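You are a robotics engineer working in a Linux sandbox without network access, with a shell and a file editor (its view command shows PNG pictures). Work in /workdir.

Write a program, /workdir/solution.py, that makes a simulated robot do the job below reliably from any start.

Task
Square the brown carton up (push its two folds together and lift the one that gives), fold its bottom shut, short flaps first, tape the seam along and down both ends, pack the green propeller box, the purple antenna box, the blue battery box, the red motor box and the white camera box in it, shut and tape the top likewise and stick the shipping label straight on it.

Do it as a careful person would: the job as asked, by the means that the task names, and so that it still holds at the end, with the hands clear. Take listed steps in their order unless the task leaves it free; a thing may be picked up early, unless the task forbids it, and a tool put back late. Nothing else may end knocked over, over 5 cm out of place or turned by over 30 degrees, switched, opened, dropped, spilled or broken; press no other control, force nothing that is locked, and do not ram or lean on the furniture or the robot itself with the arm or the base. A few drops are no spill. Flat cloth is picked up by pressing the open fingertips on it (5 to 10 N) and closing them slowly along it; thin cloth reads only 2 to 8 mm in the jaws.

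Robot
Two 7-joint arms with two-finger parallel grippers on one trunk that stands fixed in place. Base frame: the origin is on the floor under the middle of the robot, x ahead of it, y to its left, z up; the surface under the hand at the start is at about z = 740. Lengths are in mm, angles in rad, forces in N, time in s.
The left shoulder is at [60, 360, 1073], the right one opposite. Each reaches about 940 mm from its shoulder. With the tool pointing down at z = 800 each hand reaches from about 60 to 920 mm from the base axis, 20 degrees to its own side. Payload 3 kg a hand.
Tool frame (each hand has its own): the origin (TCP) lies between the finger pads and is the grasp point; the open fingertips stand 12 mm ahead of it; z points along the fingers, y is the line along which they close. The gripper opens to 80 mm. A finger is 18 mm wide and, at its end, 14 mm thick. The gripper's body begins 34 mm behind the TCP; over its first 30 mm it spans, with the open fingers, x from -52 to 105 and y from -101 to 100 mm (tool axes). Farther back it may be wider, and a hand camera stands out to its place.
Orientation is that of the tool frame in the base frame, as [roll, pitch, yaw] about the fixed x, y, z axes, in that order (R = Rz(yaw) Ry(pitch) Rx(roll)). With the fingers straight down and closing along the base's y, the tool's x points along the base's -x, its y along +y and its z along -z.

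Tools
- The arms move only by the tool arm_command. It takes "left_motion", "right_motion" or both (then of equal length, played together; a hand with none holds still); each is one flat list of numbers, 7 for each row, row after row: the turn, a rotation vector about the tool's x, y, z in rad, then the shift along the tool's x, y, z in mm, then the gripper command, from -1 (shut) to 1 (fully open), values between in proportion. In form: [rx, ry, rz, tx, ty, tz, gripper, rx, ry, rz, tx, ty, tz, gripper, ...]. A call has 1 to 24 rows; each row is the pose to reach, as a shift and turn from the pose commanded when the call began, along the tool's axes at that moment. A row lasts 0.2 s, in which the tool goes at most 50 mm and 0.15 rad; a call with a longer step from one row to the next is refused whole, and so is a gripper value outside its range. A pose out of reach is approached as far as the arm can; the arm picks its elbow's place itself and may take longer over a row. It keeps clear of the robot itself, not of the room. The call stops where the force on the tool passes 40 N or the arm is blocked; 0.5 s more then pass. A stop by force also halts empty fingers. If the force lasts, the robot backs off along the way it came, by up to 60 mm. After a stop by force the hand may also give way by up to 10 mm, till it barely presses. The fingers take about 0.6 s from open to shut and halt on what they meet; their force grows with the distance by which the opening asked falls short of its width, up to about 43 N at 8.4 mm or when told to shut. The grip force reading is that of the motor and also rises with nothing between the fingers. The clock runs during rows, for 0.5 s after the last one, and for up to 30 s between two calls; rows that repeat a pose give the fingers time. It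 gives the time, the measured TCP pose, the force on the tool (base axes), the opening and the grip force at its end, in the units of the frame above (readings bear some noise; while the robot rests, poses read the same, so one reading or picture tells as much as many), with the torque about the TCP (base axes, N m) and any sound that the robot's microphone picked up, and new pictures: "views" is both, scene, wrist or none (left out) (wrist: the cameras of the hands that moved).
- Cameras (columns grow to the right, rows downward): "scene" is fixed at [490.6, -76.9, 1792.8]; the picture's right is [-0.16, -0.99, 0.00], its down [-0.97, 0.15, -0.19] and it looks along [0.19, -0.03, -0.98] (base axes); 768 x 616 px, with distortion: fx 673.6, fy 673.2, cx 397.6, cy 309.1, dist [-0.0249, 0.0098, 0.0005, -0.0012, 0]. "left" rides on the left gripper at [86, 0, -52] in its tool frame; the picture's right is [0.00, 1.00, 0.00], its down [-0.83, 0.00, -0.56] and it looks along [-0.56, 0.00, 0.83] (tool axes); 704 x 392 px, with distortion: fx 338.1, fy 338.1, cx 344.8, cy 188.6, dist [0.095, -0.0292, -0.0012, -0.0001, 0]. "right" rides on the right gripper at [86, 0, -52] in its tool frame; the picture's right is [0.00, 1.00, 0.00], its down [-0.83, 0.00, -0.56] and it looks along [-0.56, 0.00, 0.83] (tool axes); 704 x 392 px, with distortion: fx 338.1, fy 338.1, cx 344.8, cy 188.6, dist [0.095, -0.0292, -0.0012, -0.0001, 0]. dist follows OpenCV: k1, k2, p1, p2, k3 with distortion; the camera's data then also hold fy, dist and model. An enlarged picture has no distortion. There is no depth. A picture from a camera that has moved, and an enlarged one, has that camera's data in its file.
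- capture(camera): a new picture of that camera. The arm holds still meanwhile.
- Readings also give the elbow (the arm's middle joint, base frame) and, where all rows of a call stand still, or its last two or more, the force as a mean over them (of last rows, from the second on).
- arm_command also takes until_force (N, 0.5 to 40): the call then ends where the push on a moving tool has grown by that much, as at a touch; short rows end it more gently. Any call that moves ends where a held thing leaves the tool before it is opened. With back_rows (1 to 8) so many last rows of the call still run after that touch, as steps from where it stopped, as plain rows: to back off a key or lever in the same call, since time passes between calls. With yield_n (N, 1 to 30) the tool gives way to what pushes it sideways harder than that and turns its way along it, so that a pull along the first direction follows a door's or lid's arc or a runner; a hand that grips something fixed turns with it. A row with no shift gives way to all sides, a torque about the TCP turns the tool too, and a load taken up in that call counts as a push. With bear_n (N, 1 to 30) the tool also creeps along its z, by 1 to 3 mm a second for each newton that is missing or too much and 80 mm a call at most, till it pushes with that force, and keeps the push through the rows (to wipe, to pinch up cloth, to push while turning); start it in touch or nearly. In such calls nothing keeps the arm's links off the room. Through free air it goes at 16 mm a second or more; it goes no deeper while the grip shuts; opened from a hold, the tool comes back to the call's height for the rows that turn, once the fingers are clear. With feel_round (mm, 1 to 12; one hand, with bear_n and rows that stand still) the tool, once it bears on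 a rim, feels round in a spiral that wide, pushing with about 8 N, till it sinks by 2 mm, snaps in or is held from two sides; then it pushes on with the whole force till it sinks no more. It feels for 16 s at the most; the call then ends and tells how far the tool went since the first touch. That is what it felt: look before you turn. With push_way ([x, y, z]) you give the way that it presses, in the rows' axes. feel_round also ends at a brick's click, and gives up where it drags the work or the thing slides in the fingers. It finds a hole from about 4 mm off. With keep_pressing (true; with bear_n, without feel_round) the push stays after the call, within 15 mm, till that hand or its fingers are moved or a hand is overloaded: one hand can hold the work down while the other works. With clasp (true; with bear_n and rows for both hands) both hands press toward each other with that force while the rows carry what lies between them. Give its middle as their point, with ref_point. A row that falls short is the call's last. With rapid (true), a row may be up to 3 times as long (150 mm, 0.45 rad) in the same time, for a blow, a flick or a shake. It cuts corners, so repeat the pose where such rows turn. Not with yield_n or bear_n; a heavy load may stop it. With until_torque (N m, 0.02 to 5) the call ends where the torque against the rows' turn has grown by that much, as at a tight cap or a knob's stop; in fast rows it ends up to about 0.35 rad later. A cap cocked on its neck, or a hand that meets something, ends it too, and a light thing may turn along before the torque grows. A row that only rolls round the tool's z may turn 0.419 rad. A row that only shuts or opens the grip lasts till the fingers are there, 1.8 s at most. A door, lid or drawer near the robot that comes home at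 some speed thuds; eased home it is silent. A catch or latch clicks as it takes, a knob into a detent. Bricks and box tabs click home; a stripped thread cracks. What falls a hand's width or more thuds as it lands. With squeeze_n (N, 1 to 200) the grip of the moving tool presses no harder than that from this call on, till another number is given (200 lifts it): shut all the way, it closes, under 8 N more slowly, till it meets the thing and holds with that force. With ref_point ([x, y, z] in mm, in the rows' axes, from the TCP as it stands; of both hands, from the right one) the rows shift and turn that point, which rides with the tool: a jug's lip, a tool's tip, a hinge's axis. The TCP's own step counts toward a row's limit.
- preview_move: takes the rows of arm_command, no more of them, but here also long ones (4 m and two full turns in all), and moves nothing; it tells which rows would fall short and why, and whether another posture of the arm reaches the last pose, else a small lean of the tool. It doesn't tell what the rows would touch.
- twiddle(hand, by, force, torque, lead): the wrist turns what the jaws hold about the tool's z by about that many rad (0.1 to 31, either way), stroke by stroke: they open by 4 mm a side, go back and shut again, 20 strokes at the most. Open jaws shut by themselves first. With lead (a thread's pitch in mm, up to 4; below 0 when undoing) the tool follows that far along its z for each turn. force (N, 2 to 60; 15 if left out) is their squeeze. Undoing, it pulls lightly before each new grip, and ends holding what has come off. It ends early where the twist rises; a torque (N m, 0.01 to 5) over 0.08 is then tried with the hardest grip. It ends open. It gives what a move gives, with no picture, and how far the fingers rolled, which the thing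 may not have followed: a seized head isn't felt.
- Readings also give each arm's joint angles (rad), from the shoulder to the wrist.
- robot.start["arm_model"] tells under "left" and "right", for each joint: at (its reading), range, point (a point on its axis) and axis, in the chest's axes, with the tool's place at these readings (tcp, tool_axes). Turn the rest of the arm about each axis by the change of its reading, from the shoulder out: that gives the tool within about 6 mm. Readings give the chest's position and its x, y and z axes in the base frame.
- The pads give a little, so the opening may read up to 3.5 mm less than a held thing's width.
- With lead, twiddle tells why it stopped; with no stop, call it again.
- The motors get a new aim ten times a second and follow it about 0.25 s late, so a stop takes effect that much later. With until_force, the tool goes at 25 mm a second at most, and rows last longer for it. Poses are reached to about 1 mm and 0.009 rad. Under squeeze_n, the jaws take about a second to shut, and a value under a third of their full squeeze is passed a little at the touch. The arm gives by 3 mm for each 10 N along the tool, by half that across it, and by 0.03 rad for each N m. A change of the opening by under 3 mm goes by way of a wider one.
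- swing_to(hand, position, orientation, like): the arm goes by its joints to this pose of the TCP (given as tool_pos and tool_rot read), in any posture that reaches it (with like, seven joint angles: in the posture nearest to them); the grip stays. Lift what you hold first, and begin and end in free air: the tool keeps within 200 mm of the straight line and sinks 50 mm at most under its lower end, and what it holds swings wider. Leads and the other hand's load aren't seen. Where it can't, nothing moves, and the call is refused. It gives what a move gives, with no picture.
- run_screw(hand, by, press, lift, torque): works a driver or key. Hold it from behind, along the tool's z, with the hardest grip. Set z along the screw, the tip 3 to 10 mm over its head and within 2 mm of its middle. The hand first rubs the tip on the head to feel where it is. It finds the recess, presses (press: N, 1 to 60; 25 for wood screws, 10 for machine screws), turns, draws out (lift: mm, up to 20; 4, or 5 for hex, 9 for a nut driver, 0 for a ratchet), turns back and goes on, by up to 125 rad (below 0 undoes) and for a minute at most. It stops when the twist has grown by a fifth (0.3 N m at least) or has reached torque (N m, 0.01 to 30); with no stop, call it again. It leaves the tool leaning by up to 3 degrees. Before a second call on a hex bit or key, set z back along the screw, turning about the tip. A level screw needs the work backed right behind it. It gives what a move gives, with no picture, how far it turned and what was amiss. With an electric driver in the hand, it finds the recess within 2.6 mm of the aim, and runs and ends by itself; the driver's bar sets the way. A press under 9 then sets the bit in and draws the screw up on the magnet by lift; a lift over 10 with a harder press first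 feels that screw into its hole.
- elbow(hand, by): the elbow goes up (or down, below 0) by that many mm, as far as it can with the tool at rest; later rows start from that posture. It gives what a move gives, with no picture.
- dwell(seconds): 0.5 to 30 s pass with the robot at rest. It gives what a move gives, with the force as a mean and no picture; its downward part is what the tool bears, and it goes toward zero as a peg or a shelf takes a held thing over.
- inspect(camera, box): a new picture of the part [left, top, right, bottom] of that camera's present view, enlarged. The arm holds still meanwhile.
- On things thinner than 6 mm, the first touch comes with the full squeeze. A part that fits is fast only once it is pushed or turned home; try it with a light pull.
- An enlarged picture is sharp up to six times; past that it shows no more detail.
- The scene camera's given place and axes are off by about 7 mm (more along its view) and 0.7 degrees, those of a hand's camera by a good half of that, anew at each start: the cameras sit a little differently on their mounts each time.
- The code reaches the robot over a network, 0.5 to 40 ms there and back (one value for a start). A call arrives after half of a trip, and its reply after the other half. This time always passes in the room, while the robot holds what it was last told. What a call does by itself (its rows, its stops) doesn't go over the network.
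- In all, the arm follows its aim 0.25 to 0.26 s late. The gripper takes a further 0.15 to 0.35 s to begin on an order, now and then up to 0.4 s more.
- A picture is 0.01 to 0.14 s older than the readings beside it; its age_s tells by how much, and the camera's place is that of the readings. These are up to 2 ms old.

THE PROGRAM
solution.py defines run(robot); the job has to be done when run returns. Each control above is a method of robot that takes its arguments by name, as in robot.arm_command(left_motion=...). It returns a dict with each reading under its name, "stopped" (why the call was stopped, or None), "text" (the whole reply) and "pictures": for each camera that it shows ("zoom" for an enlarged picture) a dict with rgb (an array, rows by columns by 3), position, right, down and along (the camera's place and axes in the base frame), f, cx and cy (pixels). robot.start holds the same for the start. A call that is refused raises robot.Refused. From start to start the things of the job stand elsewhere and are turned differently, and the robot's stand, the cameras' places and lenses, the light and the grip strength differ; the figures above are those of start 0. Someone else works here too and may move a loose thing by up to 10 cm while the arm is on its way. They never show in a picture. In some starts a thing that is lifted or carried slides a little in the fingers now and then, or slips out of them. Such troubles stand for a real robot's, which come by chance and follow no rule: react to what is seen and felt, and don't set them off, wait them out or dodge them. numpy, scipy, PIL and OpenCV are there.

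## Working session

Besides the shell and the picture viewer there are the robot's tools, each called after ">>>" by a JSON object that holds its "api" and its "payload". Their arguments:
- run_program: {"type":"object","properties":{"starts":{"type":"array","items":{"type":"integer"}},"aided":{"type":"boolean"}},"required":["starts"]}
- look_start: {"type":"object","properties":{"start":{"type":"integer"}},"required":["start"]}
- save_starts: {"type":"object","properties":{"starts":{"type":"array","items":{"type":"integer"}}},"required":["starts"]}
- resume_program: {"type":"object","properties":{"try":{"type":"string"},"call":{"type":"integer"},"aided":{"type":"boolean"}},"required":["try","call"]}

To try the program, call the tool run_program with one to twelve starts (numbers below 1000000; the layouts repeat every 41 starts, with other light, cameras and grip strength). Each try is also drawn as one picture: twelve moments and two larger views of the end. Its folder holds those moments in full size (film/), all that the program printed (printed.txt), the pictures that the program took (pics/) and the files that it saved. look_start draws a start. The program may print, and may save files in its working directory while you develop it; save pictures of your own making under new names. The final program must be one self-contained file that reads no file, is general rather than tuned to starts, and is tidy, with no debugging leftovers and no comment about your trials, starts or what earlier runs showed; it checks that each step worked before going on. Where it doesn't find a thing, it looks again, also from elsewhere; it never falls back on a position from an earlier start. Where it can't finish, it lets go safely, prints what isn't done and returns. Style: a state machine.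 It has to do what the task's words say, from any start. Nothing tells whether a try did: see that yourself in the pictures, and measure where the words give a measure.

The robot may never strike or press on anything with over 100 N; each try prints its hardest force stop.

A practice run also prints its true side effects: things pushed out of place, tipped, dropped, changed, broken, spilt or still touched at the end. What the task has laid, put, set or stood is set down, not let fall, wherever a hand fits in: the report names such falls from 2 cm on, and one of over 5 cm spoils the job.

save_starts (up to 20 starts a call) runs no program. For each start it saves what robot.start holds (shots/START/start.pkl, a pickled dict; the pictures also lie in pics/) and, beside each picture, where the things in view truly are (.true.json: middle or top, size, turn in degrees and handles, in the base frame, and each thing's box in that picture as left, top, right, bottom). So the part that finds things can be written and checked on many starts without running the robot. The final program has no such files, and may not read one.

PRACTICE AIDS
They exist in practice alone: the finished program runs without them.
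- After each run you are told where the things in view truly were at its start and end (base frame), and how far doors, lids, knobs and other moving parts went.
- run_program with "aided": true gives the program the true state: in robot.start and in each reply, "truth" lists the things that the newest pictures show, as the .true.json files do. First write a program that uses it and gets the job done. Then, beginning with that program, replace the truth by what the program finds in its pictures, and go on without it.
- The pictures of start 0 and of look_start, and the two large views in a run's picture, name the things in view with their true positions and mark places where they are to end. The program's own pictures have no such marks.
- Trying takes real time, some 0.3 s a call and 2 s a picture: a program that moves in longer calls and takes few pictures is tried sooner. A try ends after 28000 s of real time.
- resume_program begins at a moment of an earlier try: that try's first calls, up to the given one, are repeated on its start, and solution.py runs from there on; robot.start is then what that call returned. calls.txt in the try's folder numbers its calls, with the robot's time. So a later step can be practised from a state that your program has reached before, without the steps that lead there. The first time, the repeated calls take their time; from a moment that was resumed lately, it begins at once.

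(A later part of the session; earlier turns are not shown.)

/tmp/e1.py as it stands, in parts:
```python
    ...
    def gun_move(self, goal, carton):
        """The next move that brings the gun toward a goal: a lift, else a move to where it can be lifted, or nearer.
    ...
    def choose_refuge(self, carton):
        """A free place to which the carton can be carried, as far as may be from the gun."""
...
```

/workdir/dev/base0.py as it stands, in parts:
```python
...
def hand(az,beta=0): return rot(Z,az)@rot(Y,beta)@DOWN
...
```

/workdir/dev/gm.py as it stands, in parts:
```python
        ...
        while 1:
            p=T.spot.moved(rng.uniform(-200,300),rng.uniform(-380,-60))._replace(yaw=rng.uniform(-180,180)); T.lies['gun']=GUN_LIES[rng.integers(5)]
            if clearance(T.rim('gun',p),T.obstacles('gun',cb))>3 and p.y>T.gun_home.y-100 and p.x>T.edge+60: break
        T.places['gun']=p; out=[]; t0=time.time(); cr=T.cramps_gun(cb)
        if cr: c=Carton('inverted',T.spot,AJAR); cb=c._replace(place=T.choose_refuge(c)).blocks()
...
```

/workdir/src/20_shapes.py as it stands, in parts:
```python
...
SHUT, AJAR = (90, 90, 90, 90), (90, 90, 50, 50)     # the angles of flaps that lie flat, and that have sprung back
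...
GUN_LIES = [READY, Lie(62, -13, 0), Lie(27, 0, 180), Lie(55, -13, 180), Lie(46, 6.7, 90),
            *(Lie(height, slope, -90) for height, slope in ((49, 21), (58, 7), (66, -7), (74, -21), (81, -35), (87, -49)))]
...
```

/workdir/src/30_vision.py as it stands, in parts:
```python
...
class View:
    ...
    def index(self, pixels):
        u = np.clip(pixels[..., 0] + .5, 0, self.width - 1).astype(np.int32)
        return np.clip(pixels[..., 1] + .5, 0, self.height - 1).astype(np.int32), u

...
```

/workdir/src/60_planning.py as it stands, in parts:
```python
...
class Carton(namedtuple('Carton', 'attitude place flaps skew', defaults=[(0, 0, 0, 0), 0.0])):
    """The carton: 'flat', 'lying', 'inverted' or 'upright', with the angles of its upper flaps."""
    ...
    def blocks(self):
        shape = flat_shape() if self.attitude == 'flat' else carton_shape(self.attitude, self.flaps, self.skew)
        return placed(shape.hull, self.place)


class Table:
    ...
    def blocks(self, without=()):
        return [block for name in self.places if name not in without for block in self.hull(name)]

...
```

```bash
cd /workdir; sed -n 421,900p src/70_job.py
```

```text
        middle = TABLE + CARD / 2 + HALF_SHORT * np.cos(np.radians(lying.skew))
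        start = lying.place.moved(0, STAND_OFFSET * np.tan(np.radians(lying.skew)))
        self.carry(clasp_pose, HALF_LONG + CARD / 2, (start, middle + STAND_OFFSET, -45),
                   (spot.moved(STAND_OFFSET), MIDDLE['inverted'] - 1, 45), TABLE + 190)
        self.carton = Carton('inverted', spot.moved(turn=90), skew=3)
        return 'assess'

    def fold_shorts(self):
        attitude = self.carton.attitude
        least, rest = {'inverted': (84, 90), 'upright': (44, 52)}[attitude]
        for _ in range(3):
            place = self.carton.place
            self.travel(**{hand: short_flap_path(hand, attitude)[0].within(place) for hand in HANDS})
            self.arms.both(lambda hand: short_flap_path(hand, attitude)[1:2], place)
            self.arms.both(lambda hand: short_flap_path(hand, attitude)[2:], place, step=10)
            self.carton = self.carton._replace(flaps=(rest, rest, *self.carton.flaps[2:]))
            self.locate_carton()
            if min(self.carton.flaps[:2]) > least:
                break
        return 'turn' if attitude == 'inverted' else 'fold_longs'

    def turn(self):
        """Bring the carton lengthwise onto the spot."""
        if self.carton.place.near(self.table.spot, 15, 6):
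            return 'fold_longs'
        self.shift(self.table.spot)
        return 'turn'

    def fold_longs(self):
        """Bend the long flaps flat; the left hand then holds both down while the right one leaves."""
        arms = self.arms
        if not self.table.gun_lies_at(self.table.gun_stand):
            return 'fetch_gun'
        if self.tried('fold_longs') > 1 or self.todo[0].startswith('tape'):
            self.locate_carton(others=[self.carton._replace(flaps=AJAR)])
        attitude, place, flaps, _ = self.carton
        if not place.near(self.table.spot, 20, 8) and self.carton.can_be_clasped():
            return 'turn'
        paths = {hand: [pose.within(place) for pose in closing_path(hand, attitude, angle)]
                 for hand, angle in zip(HANDS, flaps[:1:-1])}

        def close(*hands):
            self.travel(**{hand: paths[hand][0] for hand in hands})
            arms.move({hand: paths[hand][1:2] for hand in hands})
            arms.move({hand: paths[hand][2:3] for hand in hands}, step=15)
            if arms.move({hand: paths[hand][3:] for hand in hands}, step=15, loaded=True, until_force=22):
                raise Trouble('the long flaps do not go down')

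        if attitude == 'upright' and min(flaps[2:]) < -25:
            hold = [pose.within(place) for pose in holding_path()]
            self.travel(left=hold[0], right=paths['right'][0])
            arms.go('left', hold[1])
            arms.go('left', *hold[2:], step=8)
            close('right')
            arms.go('left', hold[0].shifted(place.axes @ [0, 100, 30]), loaded=True)
            close('left')
        else:
            close(*HANDS)
        arms.go('left', *(long_flap_pose('left', attitude, *stage).within(place)
                          for stage in ((70, 45), (45, 45), (20, 45), (0, 45, 15), (0, 130, 60))), loaded=True)
        self.carton = self.carton._replace(flaps=(90, 90, 90, 50))
        place = self.glance(self.pictures_from(left=self.watch_pose('left', True)))
        self.travel(left=catching_pose(attitude, 0, 110, 70).within(place))
        arms.go('left', catching_pose(attitude, 0, 10, 50).within(place))
        arms.go('left', catching_pose(attitude, 0, 10).within(place))
        arms.go('left', *(catching_pose(attitude, angle).within(place) for angle in range(0, 91, 10)), step=8, loaded=True)
        arms.go('right', *(long_flap_pose('right', attitude, *stage).within(place)
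                           for stage in ((70, 45), (45, 45), (20, 45), (0, 45, 15), (0, 130, 90))), loaded=True)
        arms.go('left', straddle_pose(attitude).within(place), step=3, turn=3, loaded=True)
        if not 4 < arms.force('left')[2] < 30:
            raise Trouble('the left hand does not hold the flaps down')
        self.carton = self.carton._replace(flaps=SHUT)
        self.finished(f'shut the {FACE[attitude]}')
        return 'take_gun'

    def take_gun(self):
        table = self.table
        if table.lies['gun'] != READY or table.room_between_arms(self.carton.place, table.places['gun']) < ARM_ROOM - 15:
            raise Trouble('the gun cannot be taken as it lies')
        grasp = self.reach_for('gun', 'right', gun_grasp().within(table.places['gun']), np.array([0, -60, 120]))
        if grasp is None:
            return 'take_gun'
        way = table.choose_gun_way(grasp, self.carton)
        self.pick_up('right', grasp, 22, 200)
        self.arms.go('right', *way, step=30, loaded=True)
        return 'tape'

    def tape(self):
        """Roll the tape up the far end, along the seam and down the near end, and cut it."""
        arms, (attitude, place, _, _) = self.arms, self.carton
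        lengthwise = place.axes[:, 0]

        def roller(x, up, lean, y=0.0):
            return gun_pose(x, top_of(attitude) + up, lean, y).within(place)

        def roll(stages, way, force, give, depth):
            """Go through some stages, as deep along a way as gives a force or as the grip bears. Gives that depth."""
            for stage in stages:
                opening = arms.opening('right')
                for _ in range(8):
                    arms.go('right', *[roller(*stage).shifted(way * depth)] * 3, step=8, turn=3.5, loaded=True)
                    push = (weight - arms.force('right')) @ way
                    if arms.opening('right') > 27:
                        raise Trouble('the gun is caught')
                    if arms.opening('right') > opening + .55:
                        break
                    depth += np.clip((force - push) * give, -2.5, 2.5)
                    if push > min(force - 1, 4.6):
                        break
                else:
                    raise Trouble('the roller does not meet the carton')
            return depth

        arms.go('right', *(pose.within(place) for pose in gun_approach(attitude)), step=30)
        arms.go('right', *[roller(FAR_WALL + 10, -WALL_TAPE, FAR_LEAN)] * 4)
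        weight = arms.force('right')
        slip = 3 - roll([(FAR_WALL, -WALL_TAPE, FAR_LEAN)], -lengthwise, 3.3, 1, 1)
        roll([(FAR_WALL, up, FAR_LEAN) for up in (-WALL_TAPE, -30, -11)], -lengthwise, 6, 1.2, 5.5 - slip)
        arms.go('right', *(roller(x + slip, up, lean) for x, up, lean in (
            (FAR_WALL - 3, 0, FAR_LEAN), (FAR_WALL, 12, FAR_LEAN), (112, 24, -7), (99, 24, 0))), step=6, loaded=True)
        if not arms.touch('right', roller(99 + slip, 0, 0), 5):
            raise Trouble('the roller does not meet the carton')
        top = (roller(0, ROLLER_RADIUS, 0).point - arms.pose('right').point)[2] + 1
        before_left_hand = place.local(arms.pose('left').point)[0] + 100
        top = roll([(x, ROLLER_RADIUS, 0) for x in np.linspace(99 + slip, before_left_hand, 4)], -Z, 9, .4, top)

        held = arms.pose('left').opened(None)
        arms.go('left', held.shifted(30 * Z), held.shifted(place.axes @ [-20, 120, 60]),
                *(steady_pose(attitude, *stage).within(place) for stage in ((50, 60), (20,))))
        arms.go('left', steady_pose(attitude, 10).within(place))
        arms.go('left', steady_pose(attitude, -9).within(place), step=5, loaded=True)

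        for x, lean, force in ((-25, -14, 8), (-50, -28, 7), (-76, -40, 6), (-102, -50, 6)):
            top = roll([(x + slip, ROLLER_RADIUS, lean)], -Z, force, .5, top)
        arms.go('right', *(roller(x + slip, ROLLER_RADIUS - top - down, lean)
                           for x, down, lean in ((-108, 0, -50), (-117, -1, -52), (-131, 0, -60), (-131, 19, NEAR_LEAN))), step=5, loaded=True)
        wall = slip - 1
        for hop in ((-11,), (-11, -30), (-30, -WALL_TAPE)):     # pushed down this wall, the roller would wedge
            arms.go('right', *(roller(wall - 7 - FAR_WALL, up, NEAR_LEAN) for up in hop), step=6, loaded=True)
            wall = roll([(-FAR_WALL, hop[-1], NEAR_LEAN)], lengthwise, 5.6, .6, wall)
        for depth in (-4, 6):
            arms.go('right', roller(wall + depth - FAR_WALL, -WALL_TAPE, CUTTING_LEAN), turn=3, loaded=True, until_force=8)
            if 'snap' in arms.reply['text']:
                break
        arms.go('right', roller(-FAR_WALL - 30, -WALL_TAPE, CUTTING_LEAN), step=6, loaded=True)
        return 'put_gun'

    def gun_goal(self):
        """Where the gun belongs by now."""
        return self.table.gun_home if self.taped and self.carton.attitude == 'upright' else self.table.gun_stand

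    def put_gun(self):
        table, (attitude, place, _, _) = self.table, self.carton
        self.taped = True
        grasp = self.loads['right'] = self.loads['right'].carried(table.places['gun'], self.gun_goal())
        table.places['gun'] = self.gun_goal()
        aside = gun_pose(-FAR_WALL - 25, top_of(attitude) - WALL_TAPE, -20, -135).within(place)
        self.arms.go('right', aside, *table.choose_gun_way(grasp, self.carton)[::-1], step=30)
        self.set_down('right', from_afar=False)
        self.arms.go('left', *(steady_pose(attitude, *stage).within(place) for stage in ((20,), (100, 100))), loaded=True)
        return 'check_tape'

    def fetch_gun(self):
        """See where the gun lies, and bring it to where it belongs."""
        table = self.table
        if self.taped and self.tried('fetch_gun') >= PATIENCE['fetch_gun']:
            print('The gun is not back in its place.')
            return 'check_tape'
        views = self.locate_carton(others=[] if self.taped else [self.carton._replace(flaps=AJAR)])
        self.rest('left')
        self.recognise('gun', views)
        seen = self.look_for('gun', 'right')
        if seen and table.lies['gun'] != READY:
            poses = overlooks('right', table.places['gun']())
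            self.recognise('gun', [view for pose in poses for view in self.pictures_from(right=pose)])
        if seen and table.gun_lies_at(self.gun_goal()):
            return 'check_tape' if self.taped else 'fold_longs'
        move = seen and table.gun_move(self.gun_goal(), self.carton.blocks())
        if move:
            self.make(move)
            return 'fetch_gun'
        if self.carton.can_be_clasped() and self.tried('give_way') < 2:
            return 'give_way'
        raise Trouble('found no way to get at the gun' if seen else 'the gun is not to be seen')

    def give_way(self):
        """Take the carton away from the fallen gun."""
        self.shift(self.table.choose_refuge(self.carton))
        return 'fetch_gun'

    def check_tape(self):
        attitude, place = self.carton[:2]
        top = top_of(attitude)
        views = self.pictures_from(**{hand: gaze(place(70 * SIDE[hand], 0, top - 20),
                                                 downward(place.yaw - 90 * SIDE[hand] - 45, -25), 290) for hand in HANDS})
        self.locate_carton(views)
        spots = [(x, 0, X) for x in range(10, 91, 20)] + [(HALF_LONG + CARD / 2, down, Z) for down in (13, 30, 50)]
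        whole = all(tape_contrast(view, self.carton.place, [x * SIDE[hand], 0, top - down], way) > .03
                    for hand, view in zip(HANDS, views) for x, down, way in spots)
        self.taped = False
        if not whole and self.tried('put_gun') < 3:
            return 'fold_longs'
        if not whole:
            print(f'The tape on the {FACE[attitude]} may have a gap.')
        self.finished(f'tape the {FACE[attitude]}')
        return 'flip' if attitude == 'inverted' else 'peel'

    def flip(self):
        """Turn the carton over, its taped bottom down."""
        self.carry(flip_pose, HALF_SHORT + CARD / 2, (self.carton.place, MIDDLE['inverted'] - FLIP_OFFSET, -180),
                   (self.table.spot, MIDDLE['upright'] + FLIP_OFFSET, 0), TABLE + 185)
        self.carton = Carton('upright', self.table.spot)
        return 'assess'

    def spread(self):
        place = self.carton.place
        self.travel(**{hand: spreading_path(hand)[0].within(place) for hand in HANDS})
        self.arms.both(lambda hand: spreading_path(hand)[1:2], place)
        self.arms.both(lambda hand: spreading_path(hand)[2:3], place)
        self.arms.both(lambda hand: spreading_path(hand)[3:], place, step=15, loaded=True)
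        self.carton = self.carton._replace(flaps=SPREAD)
        self.locate_carton()
        return 'pack' if max(self.carton.flaps[2:]) < -55 or self.tried('spread') > 2 else 'spread'

    def pack(self):
        """See what is in the carton, and put the next box in."""
        arms, table = self.arms, self.table
        above = gaze(self.carton.place(z=TABLE + 20), downward(self.carton.place.yaw, 22), 330)
        views = self.pictures_from(left=above, right=self.watch_pose('right', True))
        self.locate_carton(views)
        self.carton = self.carton._replace(flaps=SPREAD)
        for name in table.loose_boxes():
            area = area_inside(views[0], name, self.carton.place)
            if area - self.look_alike.setdefault(name, area) < .35 * np.prod(BOXES[name][:2]):
                break
            self.finished(f'pack the {name} box')
            del table.places[name]
        else:
            return 'fold_shorts'
        grasp = table.packing_grasp(name, table.places[name], self.carton.place)
        if not grasp:
            self.make(table.rearrangement([name], functools.partial(table.packing_grasp, carton=self.carton.place),
                                          self.carton.blocks()))
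            return 'pack'
        pose = self.reach_for(name, 'left', grasp, -70 * grasp.axes[:, 2])
        if pose is None:
            return 'pack'
        width = pose.opening - 24
        self.pick_up('left', pose, width, 25)
        arms.go('left', pose.shifted(60 * Z).opened(None), step=20, loaded=True)
        _, x, y = PACKING[name]
        inside = Pose(np.array([x, y, TABLE + 72]), downward(0 if x > 0 else -180))
        self.travel(left=inside.within(self.carton.place).raised(TABLE + 250))
        inside = inside.within(self.glance([self.eyes.look(hand) for hand in HANDS]))
        arms.go('left', inside.shifted(110 * Z))
        arms.go('left', inside, until_force=4, step=5)
        if arms.pose('left').point[2] > inside.point[2] + 16:
            raise Trouble(f'the {name} box does not go down into the carton')
        if arms.opening('left') > width / 2:
            self.look_alike[name] = 0
        del self.loads['left']
        arms.grip('left', width + 5)
        arms.go('left', inside.shifted(170 * Z), step=25, loaded=True)
        return 'pack'

    def peel(self):
        """Pinch the label's free end and draw it off the feeder."""
        arms = self.arms
        self.rest('right')
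        pose = label_pinch_pose().within(self.table.places['feeder'])
        pose = self.reach_for('feeder', 'left', pose, 50 * Z - 50 * pose.axes[:, 2])
        if pose is None:
            return 'peel'
        feeder = self.table.places['feeder']
        arms.go('left', pose.back(45))
        arms.go('left', pose.back(30))
        if arms.go('left', pose.shifted(2 * Z), step=5, loaded=True, until_force=8):
            raise Trouble('something is in the way of the fingers')
        arms.go('left', *(pose.shifted(up * Z).opened(opening) for up, opening in PINCH), squeeze_n=200, loaded=True)
        arms.go('left', *(pose.shifted(feeder.axes @ [x, 0, up]).opened(0) for x, up in ((5, 35), (-5, 70), (-20, 120))),
                step=6, loaded=True)
        left_behind = feeder.all(circle(20, 0, LABEL_HEIGHT, 20))
        if self.eyes.look('left').colour_at('white', left_behind).mean() > .5:
            raise Trouble('the label is still on the feeder')
        return 'stick'

    def stick(self):
        """Lay the label on, far end first; the right hand holds it there while the left one lets go."""
        arms = self.arms
        self.travel(left=label_laying_pose(0, 150).within(self.carton.place), right=self.watch_pose('right', True))
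        place = self.glance([self.eyes.look(hand) for hand in HANDS])
        arms.go('left', label_laying_pose(0, 95).within(place))
        arms.go('left', *(label_laying_pose(*stage).within(place)
                          for stage in ((0, 69), (-10, 58), (-19, 44), (-26, 30), (-30, 21), (-32, 15))), step=5)
        press = fingertip([42, 18, top_of('upright')], sideways('right', 51), 4, -9).within(place)
        arms.go('right', press.shifted(place.axes @ [0, -80, 60]), press.shifted(15 * Z))
        arms.go('right', press.shifted(8 * Z))
        arms.go('right', press.shifted(-4 * Z), step=3, loaded=True)
        arms.go('left', *[label_laying_pose(-32, 17, 10).within(place)] * 4,
                label_laying_pose(-65, 20).within(place), step=3, loaded=True)
        leaving = label_laying_pose(-80, 120).within(place)
        arms.go('left', leaving, leaving.shifted([50, 200, 50]), loaded=True)
        arms.go('right', press.shifted(15 * Z), press.shifted(place.axes @ [0, -150, 100]), loaded=True)
        return 'rub'

    def rub(self):
        """Press the label on all along, and see that it lies straight."""
        top = top_of('upright')
        views = self.locate_carton()
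        place = self.carton.place
        label = find_large(label_shape(top), views, place.moved(0, 38), 40, np.arange(-20, 21, 4))
        if label.colour < .3:
            self.arms.grip('left', 0)
            return 'stick'
        dabs = [fingertip([x, 0, top], DOWN, 20).within(label.place) for x in (38, 19, 0, -19, -38)]
        self.travel(left=dabs[0].shifted(40 * Z), right=self.watch_pose('right', True))
        for dab in dabs:
            self.arms.go('left', dab.shifted(10 * Z))
            self.arms.go('left', *[dab.shifted(-4 * Z)] * 3, dab.shifted(10 * Z), step=4, loaded=True)
        views = self.locate_carton()
        label = find_near(label_shape(top), views, label.place)
        if sure(label) and abs(wrap(label.place.yaw - self.carton.place.yaw, 180)) < 6:
            self.finished('stick the label')
        return None


def run(robot):
    Job(robot).run()
```

```bash
cd /workdir; export OMP_NUM_THREADS=1; python - <<'E'
s=open('dev/gm.py').read()
s=s.replace("T.lies['gun']=GUN_LIES[rng.integers(5)]","T.lies['gun']=GUN_LIES[rng.choice([0,0,0,1,2,3,4,5,6,7,8,9,10])]")
a=s.index("        T.places['gun']=p; out=[]")
s=s[:a]+'''        T.places['gun']=p; out=[]; t0=time.time(); c=Carton('inverted',T.spot,AJAR); l0=GUN_LIES.index(T.lies["gun"]); gw=0
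        try:
            for i in range(8):
                m=T.gun_move(T.gun_stand,c.blocks())
                if m is None:
                    if gw<2:
                        gw+=1; c=c._replace(place=T.choose_refuge(c)); out.append('REFUGE%s'%np.round(c.place).astype(int).tolist()); continue
                    out.append('NONE'); break
                out.append('%s %s%s'%(m.hand[0],m.way+'R'*(m.start.opening>60),np.round(m.place).astype(int).tolist())); T.places['gun']=m.place
                if m.way in('low','high'): break
            else: out.append('LOOP')
        except Trouble as e: out.append('TROUBLE')
        print(k,l0,np.round(p).astype(int).tolist(),'%.0fs'%(time.time()-t0),' '.join(out).replace(', ',','),flush=True)
'''
open('dev/gm.py','w').write(s)
E
cat dev/mv.py | head -30; grep -n "GUN_LIES" -A8 src/20_shapes.py | head -60; grep -n "def gun_holds" -A50 src/40_paths.py
(timeout 240 python dev/gm.py 0:25 > /tmp/gm1.txt 2>&1 &) ; timeout 240 python dev/gm.py 25:50 > /tmp/gm2.txt 2>&1; sleep 2; cat /tmp/gm1.txt /tmp/gm2.txt
```

```text
"""list the planned moves of boxes for layouts"""
import sys; sys.path.insert(0,'/workdir/dev')
from lib import *
import time, os
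LL=pickle.load(open('/workdir/dev/lay.pkl','rb'))
cache='/workdir/dev/spots.pkl'
SP=pickle.load(open(cache,'rb')) if os.path.exists(cache) else {}
def setup(S):
    L=LL[S]; T=Table(); T.edge=L['edge']
    for k in ('gun',*T.shapes,*BOXES): T.places[k]=Place(*L[k])
    if S not in SP:
        T.choose_spot(); SP[S]=(tuple(T.spot),tuple(T.choose_squaring_place())); pickle.dump(SP,open(cache,'wb'))
    T.spot=Place(*SP[S][0]); return T,Place(*SP[S][1]),Place(*L['flat'])
def fmt(m,T): return '%s:%s%s%s->%s'%(m.name,m.hand[0],'' if m.way!='dragged' else ' DRAG',np.round(T.places[m.name]).astype(int).tolist(),np.round(m.place).astype(int).tolist())
if __name__=='__main__':
  for S in [int(a) for a in sys.argv[1:]] or range(41):
    T,sq,flat=setup(S); out=[]; t0=time.time()
    try:
        for i in range(20):
            route=T.choose_route(flat,sq)
            needed=np.vstack([balls_within(np.vstack(T.work_balls()),T.spot),T.sweep(route),balls_within(T.squaring_balls(),sq)])
            room=lambda n,p: clearance(needed,placed(T.shape(n).hull,p))
            names=[n for n in BOXES if room(n,T.places[n])<8 or not T.packing_grasp(n,T.places[n],T.spot)]
            if not names: break
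            m=T.rearrangement(names,lambda n,p: room(n,p)>25 and T.packing_grasp(n,p,T.spot),placed(flat_shape().hull,flat))
            out.append(fmt(m,T)); T.places[m.name]=m.place
        out.append('|')
        cb=placed(carton_shape('upright',SPREAD).blocks,T.spot)
        for n in BOXES:
            for i in range(8):
22:GUN_LIES = [READY, Lie(62, -13, 0), Lie(27, 0, 180), Lie(55, -13, 180), Lie(46, 6.7, 90),
23-            *(Lie(height, slope, -90) for height, slope in ((49, 21), (58, 7), (66, -7), (74, -21), (81, -35), (87, -49)))]
24-
25-
26-class Shape:
27-    """What a thing looks like about its place: solid blocks, further edges and spots of known colour.
28-
29-    The hull is the room that it takes, and the tops are points at which a finger can drag it.
30-    """
310:def gun_holds(lie):
311-    """Ways to hold the lying gun: those by which it can be lifted, and further ones by which it can be slid."""
312-    origin, axes = gun_frame(lie)
313-    hands = [downward(azimuth, pitch) for pitch in (0, -20, 20, -35, 35) for azimuth in (0, 180)]
314-    by_handle = [Pose(origin + axes @ [x, GUN_GRIP[1], 0], hand, 59 if lie.roll % 180 else 48).raised(TABLE + 20)
315-                 for hand in hands for x in (-85, -125)]
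316-    by_roll = [Pose(origin + axes @ ROLL, hand, 77).back(38) for hand in hands]
317-    by_roller = [Pose(origin + axes @ ROLLER, hand, 77).raised(TABLE + 20) for hand in hands]
318-    return (by_roll, by_handle + by_roller) if lie.roll % 180 else ([gun_grasp(lie, 48)], by_handle)
319-
320-
321-def gun_release(lie, hold):
322-    """Where a hand lets go of the lifted gun, so that it comes onto its plate, or from its other side onto an edge."""
323-    if lie.roll == 0:
324-        return gun_grasp(READY, hold.opening)
325-    if lie.roll == 180:
326-        return Pose(np.array([-52, 60, TABLE + 100]), rot(X, 75) @ gun_grasp().axes, hold.opening)
327-    side = np.sign(lie.roll)
328-    edge, tilt = np.array([0, 27 * side, TABLE]), rot(X, -40 * side)
329-    return Pose(np.array([0, -54 * side, TABLE]) + tilt @ (hold.point - edge), tilt @ hold.axes, hold.opening)
330-
331-
332-def gun_way(grasp, place, x, y):
333-    """The way just over the table on which the gun is turned on edge, its roller ending at x, y from the carton."""
334-    end = gun_pose(x, TABLE, CARRYING_LEAN, y).within(place)
335-    poses = [grasp.toward(end, share) for share in np.linspace(0, 1, 9)]
336-    return [pose.shifted((TABLE + 22 - lowest(np.vstack([gun_balls(pose), hand_balls(pose)]))) * Z) for pose in poses]
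337-
338-
339-def gun_approach(attitude):
340-    """The gun comes round the carton's far corner and rises to its attitude for taping."""
341-    return [gun_pose(FAR_WALL + x, top_of(attitude) - WALL_TAPE, lean, y)
342-            for x, lean, y in ((45, -42, -140), (42, -25, -85), (24, FAR_LEAN, -20), (16, FAR_LEAN, 0))]
343-
344-
345-def label_pinch_pose():
346-    """The left hand's jaws over and under the label's free end, in the feeder's frame."""
347-    return fingertip([-35, 0, LABEL_HEIGHT], rot(Y, -55) @ downward(-90), 34)
348-
349-
350-def label_laying_pose(x, up, opening=None):
351-    return fingertip([x, 38, top_of('upright') + up], rot(Y, -42) @ downward(-90), opening)
352-
353-
354-def work_poses():
355-    """The poses that bound the work round the carton's spot, in its frame: by hand, and with the gun."""
356-    poses = {}
357-    for hand in HANDS:
358-        poses[hand] = [flip_pose(hand, half, MIDDLE['upright'] + FLIP_OFFSET, 0) for half in (75, 110)]
359-        poses[hand] += spreading_path(hand)[12:19:3] + closing_path(hand, 'upright', -75)[:5]
360-        poses[hand] += short_flap_path(hand, 'upright')[:3]
0 0 [761, -83, 38] 1s l dragged[718,-125,38] r dragged[741,-181,38] r dragged[741,-281,38] r high[688,-537,10]
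1 10 [618, -424, 118] 0s r highR[714,-607,-15]
2 3 [613, -426, 113] 0s r high[686,-555,6]
3 9 [542, -542, 108] 0s r highR[581,-496,24]
4 5 [663, -443, 8] 0s r highR[758,-476,0]
5 1 [529, -374, -33] 0s r slid[679,-474,-4] r high[722,-464,-4]
6 6 [731, -398, -47] 0s r highR[668,-648,12]
7 1 [638, -435, -20] 0s r high[827,-562,6]
8 10 [653, -547, -8] 0s r highR[732,-622,31]
9 4 [565, -568, 119] 0s r highR[680,-585,3]
10 10 [764, -74, -128] 0s r highR[694,-531,-191]
11 7 [513, -457, 37] 0s r highR[691,-602,-1]
12 0 [674, -426, 61] 0s r low[723,-585,5]
13 10 [817, -119, 112] 3s REFUGE[525,-232,26] l slidR[767,-169,112] r highR[751,-459,-8]
14 9 [760, -256, 94] 0s r highR[782,-557,8]
15 0 [773, -432, 79] 0s r high[685,-538,14]
16 0 [681, -363, 164] 0s r high[636,-534,18]
17 2 [579, -441, -26] 0s r high[751,-474,-6]
18 8 [729, -278, -136] 0s r highR[587,-449,-10]
19 10 [676, -386, 41] 0s r highR[649,-535,-1]
20 1 [598, -390, -136] 0s r slid[748,-490,-46] r high[758,-499,4]
21 9 [770, -344, -180] 0s r highR[625,-505,-341]
22 1 [694, -362, -148] 0s r slid[694,-512,-58] r high[695,-495,1]
23 6 [546, -300, -11] 0s r highR[609,-528,-4]
24 0 [628, -425, 27] 0s r high[779,-535,0]
25 7 [544, -322, 35] 0s r highR[620,-362,24]
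26 9 [523, -402, -117] 0s r highR[703,-569,2]
27 1 [594, -393, 160] 0s r high[649,-496,-13]
28 0 [524, -420, 135] 0s r high[740,-500,7]
29 6 [488, -428, 7] 0s r highR[781,-484,-12]
30 6 [583, -394, -147] 0s r highR[627,-537,30]
31 0 [725, -446, -77] 0s r slid[675,-496,11] r low[673,-495,11]
32 1 [541, -370, -44] 0s r slid[691,-570,13] r high[785,-558,13]
33 1 [519, -601, -57] 0s r high[687,-532,24]
34 0 [404, -377, -93] 2s r dragged[510,-484,-93] r dragged[568,-622,-93] r high[755,-602,5]
35 0 [527, -431, -60] 0s r slid[577,-431,24] r low[580,-452,24]
36 10 [538, -505, 142] 0s r highR[632,-657,9]
37 9 [760, -270, -155] 0s r slid[610,-470,-65] r highR[616,-488,24]
38 4 [707, -444, 79] 0s r highR[768,-494,12]
39 1 [699, -319, -131] 1s r dragged[656,-362,-131] r dragged[614,-404,-131] r slid[614,-554,-41] r high[628,-542,-6]
40 0 [512, -290, -165] 0s r slid[612,-390,-165] r high[692,-382,12]
41 10 [761, -295, 44] 0s r highR[688,-537,10]
42 9 [704, -452, 20] 0s r highR[714,-607,-15]
43 8 [769, -376, 91] 0s r highR[686,-555,6]
44 0 [556, -528, -34] 0s r low[581,-496,24]
45 2 [492, -356, -164] 0s r dragged[515,-411,-164] r high[758,-476,0]
46 7 [821, -158, 89] 0s r highR[722,-464,-4]
47 1 [850, -279, -115] 0s r dragged[795,-302,-115] r slid[695,-502,-25] r high[668,-648,12]
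48 0 [639, -313, 5] 0s r dragged[569,-384,5] r low[827,-562,6]
49 2 [673, -564, -144] 0s r slid[723,-614,-54] r high[732,-622,11]
```

```bash
cd /workdir; cat dev/wrap.py; python dev/build.py; grep -n "truth" solution.py
```

```text
# ======== development logging (not part of the final program)
import re as _re, json as _json, time as _time, hashlib as _hl, traceback as _tb, sys as _sys
from numpy import array, float32, float64
_LOG = open('log.txt', 'w')
def _log(*a): print(*a, file=_LOG, flush=True)
def _r(v, n=1): return np.round(np.array(v, float), n).tolist()
class _Robot:
    def __init__(s, robot):
        s._r, s.start, s.Refused, s.n, s.t, s.truth = robot, robot.start, robot.Refused, FIRST_CALL, 0, {}
    def __getattr__(s, name):
        def call(**kw):
            r = getattr(s._r, name)(**kw); s.n += 1; s.t = r.get('time', s.t)
            f = _sys._getframe(1); st = []
            while f and f.f_code.co_name != 'run':
                st.append('%s:%d' % (f.f_code.co_name, f.f_lineno)); f = f.f_back
            st = [x for x in st[::-1] if not x.startswith(('move:', 'go:', '_', '<', 'wrapped'))]
            t = '%d t%.0f %s %s' % (s.n, s.t, name if name != 'arm_command' else '', '>'.join(st))
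            if name == 'capture':
                tr = r.get('truth') or []
                s.truth.update({x['name'].replace('brown carton', 'c'): x for x in tr})
                open('truth.jsonl', 'a').write(_json.dumps([s.n, kw['camera'], tr, s.job_state()]) + '\n')
                t += ' ' + kw['camera']
            else:
                for h in HANDS:
                    if h + '_motion' in kw or kw.get('hand') == h:
                        t += ' | %s %s F%s o%.1f q%s' % (h[0].upper(), _r(r[h + '_tool_pos']), _r(r[h + '_contact_force']), r[h + '_opening'], _r(r[h + '_joint angles'], 2))
                    elif np.linalg.norm(r[h + '_contact_force']) > 3.5: t += ' | (%s F%s)' % (h[0], _r(r[h + '_contact_force'], 0))
                odd = [l for l in r['text'].split('\n') if l.strip() and not _re.match(r'(time|left_|right_|chest|truth|stopped|\w+ joints allow|stops so far)', l)]
                if odd: t += ' TEXT ' + ' // '.join(odd).replace('out of reach, approached as far as the arm can', 'OOR')[:330]
                if r.get('stopped'): t += ' STOP ' + r['stopped'][:110]
                if r.get('sound'): t += ' SOUND ' + str(r['sound'])
            _log(t)
            return r
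        return call
    def job_state(s):
        j = s.job
        return {'mounts': {h: [m.tolist() for m in v] for h, v in j.eyes.mounts.items()}, 'wood': {h: v.tolist() for h, v in j.eyes.wood.items()},
                'carton': j.carton and [j.carton.attitude, list(j.carton.place), list(j.carton.flaps), j.carton.skew], 'open': {h: j.arms.opening(h) for h in HANDS}}
def _true_carton(T):
    try:
        v = T['c']; out = 'true y%.0f t%s ' % (v['yaw'], v.get('tilt'))
        w = [np.array(T[k]['centre']) for k in ('c left wall', 'c right wall') if k in T]
        if len(w) == 2: out += 'mid%s ' % _r((w[0] + w[1])[:2] / 2)
        return out + ' '.join('%s=%g' % (''.join(x[0] for x in n.split()[1:]), v['now']) for n, v in sorted(T.items()) if 'now' in v and abs(v['now']) > 3)
    except KeyError: return ''
def _wrap(cls, name, after):
    old = getattr(cls, name)
    def wrapped(self, *a, **k):
        t0 = _time.process_time(); r = old(self, *a, **k); after(self, a, r, _time.process_time() - t0); return r
    setattr(cls, name, wrapped)
def _fc(j, a, r, t):
    _log('     fit', r[0].attitude, _r(r[0].place), _r(r[0].flaps, 0), 'skew %.1f ev %.2f rad %d cpu %.1f' % (r[0].skew, r[1], a[2], t)); j._ev = max(getattr(j, '_ev', 0), r[1])
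_wrap(Job, 'fit_carton', _fc)
def _lc(j, a, r, t):
    c = j.carton; _log('   FIT', c.attitude[:3], _r(c.place), *([] if c.attitude == 'flat' else [[int(x) for x in c.flaps], 'sk%.0f' % c.skew]), 'ev %.2f cpu %.0f' % (j._ev, t), _true_carton(j.robot.truth)); j._ev = 0
_wrap(Job, 'locate_carton', _lc)
def _rec(j, a, r, t):
    n = a[0]; tr = [v for k, v in j.robot.truth.items() if k.startswith({'gun': 'red tape', 'feeder': 'shipping', 'red': 'red motor'}.get(n, n))]
    p = j.table.places.get(n); e = [999]
    if r and tr: e = [*(p.xy - tr[0]['centre'][:2]), wrap(p.yaw - tr[0]['yaw'], 90)]
    _log('     rec' if max(np.abs(e)) < 4 else '   REC', n, r, _r(p or []), *([j.table.lies[n].roll] if n == 'gun' else []), 'err', _r(e), 'cpu %.1f' % t, 'true', tr and (tr[0]['centre'], tr[0]['yaw'] + 90 * (n != 'gun'), tr[0].get('tilt')))
_wrap(Job, 'recognise', _rec)
_wrap(Table, 'rearrangement', lambda j, a, r, t: _log('   MOVE', r.name, r.hand, r.way, _r(r.start.point), _r(r.place), 'cpu %.1f' % t))
_wrap(Table, 'gun_move', lambda j, a, r, t: _log('   MOVE none', j.lies['gun'].roll, _r(j.places['gun'], 0)) if r is None else _log('   MOVE', r.name, j.lies['gun'].roll, _r(j.places['gun'], 0), r.hand, r.way, _r(r.start.point), _r(r.place), 'cpu %.1f' % t))
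_wrap(Table, 'choose_squaring_place', lambda j, a, r, t: _log('   PLAN edge', j.edge, 'spot', _r(j.spot), 'sq', _r(r), 'home', _r(j.gun_home), 'stand', _r(j.gun_stand), {k: _r(j.places[k], 0) for k in ('board', 'shirts')}))
_wrap(Eyes, 'trim', lambda j, a, r, t: _log('     MOUNT', a[0], _r(np.degrees(Rotation.from_matrix(j.mounts[a[0]][0]).as_rotvec()), 2), _r(j.mounts[a[0]][1])))
_wrap(Eyes, 'mount', lambda j, a, r, t: _log('     MOUNT0' if r else '   MOUNT0', a[0], r, _r(np.degrees(Rotation.from_matrix(j.mounts[a[0]][0]).as_rotvec()), 2), _r(j.mounts[a[0]][1])))
def _wrapf(name, fmt):
    old = globals()[name]
    def wrapped(*a, **k):
        r = old(*a, **k); s = fmt(a, r)
        if s: _log('    ' if name == 'sure' else '  ', name, s)
        return r
    globals()[name] = wrapped
_wrapf('sure', lambda a, r: a[0] and '%s e%.2f c%.2f s%.2f' % (_r(a[0].place), a[0].edges, a[0].colour, a[0].seen))
_wrapf('tape_contrast', lambda a, r: '%.2f' % r)
_wrapf('area_inside', lambda a, r: r and '%s %d' % (a[1], r))
def _snapshot(j):
    with np.printoptions(threshold=10 ** 9, precision=6, linewidth=10 ** 9):
        return repr({'job': {k: getattr(j, k) for k in ('carton', 'squaring_place', 'route', 'loads', 'clasping', 'todo', 'look_alike', 'taped')}, 'eyes': {'mounts': j.eyes.mounts, 'wood': j.eyes.wood},
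                     'table': {k: getattr(j.table, k) for k in ('edge', 'lies', 'places', 'spot', 'gun_home', 'gun_stand')}, 'arms': {'aim': j.arms.aim}})
class _Stop(BaseException): pass
def _state(name):
    old = getattr(Job, name)
    def wrapped(j):
        if name == STOP_AT[0]:
            STOP_AT[1] -= 1
        open('states.jsonl', 'a').write(_json.dumps([j.robot.n, name, _snapshot(j)]) + '\n')
        if name == STOP_AT[0] and STOP_AT[1] <= 0: raise _Stop
        _log('STATE', name, 'call', j.robot.n, 't %.0f' % j.robot.t)
        try: return old(j)
        except Exception as e:
            _log('TROUBLE', name, repr(e)); _TR.append(1)
            if len(_TR) > MAX_TROUBLE: print('dev stop:', name, e, 'call', j.robot.n); _log(_tb.format_exc()); raise _Stop
            raise
    setattr(Job, name, wrapped)
_TR = []
for _n in [n for n in vars(Job)][list(vars(Job)).index('survey'):]:
    if callable(vars(Job)[_n]) and not _n.startswith('_'): _state(_n)
def run(robot):
    global SAVED, FIRST_CALL
    if SAVED:
        SAVED = min(SAVED, key=lambda x: abs(x[3] - robot.start['time'])); FIRST_CALL = SAVED[0]
        for h in HANDS: robot.start.setdefault('pictures', {})[h] = robot.capture(camera=h)['pictures'][h]
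        FIRST_CALL += 2
    r = _Robot(robot); j = r.job = Job(r)
    if SAVED:
        d = eval(SAVED[2])
        for k, o in (('job', j), ('eyes', j.eyes), ('table', j.table), ('arms', j.arms)): vars(o).update(d[k])
        j.table.lies.update(d['table'].get('sizes', {})); j.table.gun_home = j.table.gun_home or j.table.places['gun']
        if j.table.gun_stand is None: j.table.choose_gun_stand()
    try: j.run(*SAVED[1:2])
    except _Stop: pass
    except Exception: _log(_tb.format_exc()); print(_tb.format_exc()[-600:])
    print('end t %.0f calls %d' % (r.t, r.n))
2610 lines
2504:        s._r, s.start, s.Refused, s.n, s.t, s.truth = robot, robot.start, robot.Refused, FIRST_CALL, 0, {}
2514:                tr = r.get('truth') or []
2515:                s.truth.update({x['name'].replace('brown carton', 'c'): x for x in tr})
2516:                open('truth.jsonl', 'a').write(_json.dumps([s.n, kw['camera'], tr, s.job_state()]) + '\n')
2523:                odd = [l for l in r['text'].split('\n') if l.strip() and not _re.match(r'(time|left_|right_|chest|truth|stopped|\w+ joints allow|stops so far)', l)]
2550:    c = j.carton; _log('   FIT', c.attitude[:3], _r(c.place), *([] if c.attitude == 'flat' else [[int(x) for x in c.flaps], 'sk%.0f' % c.skew]), 'ev %.2f cpu %.0f' % (j._ev, t), _true_carton(j.robot.truth)); j._ev = 0
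2553:    n = a[0]; tr = [v for k, v in j.robot.truth.items() if k.startswith({'gun': 'red tape', 'feeder': 'shipping', 'red': 'red motor'}.get(n, n))]
```

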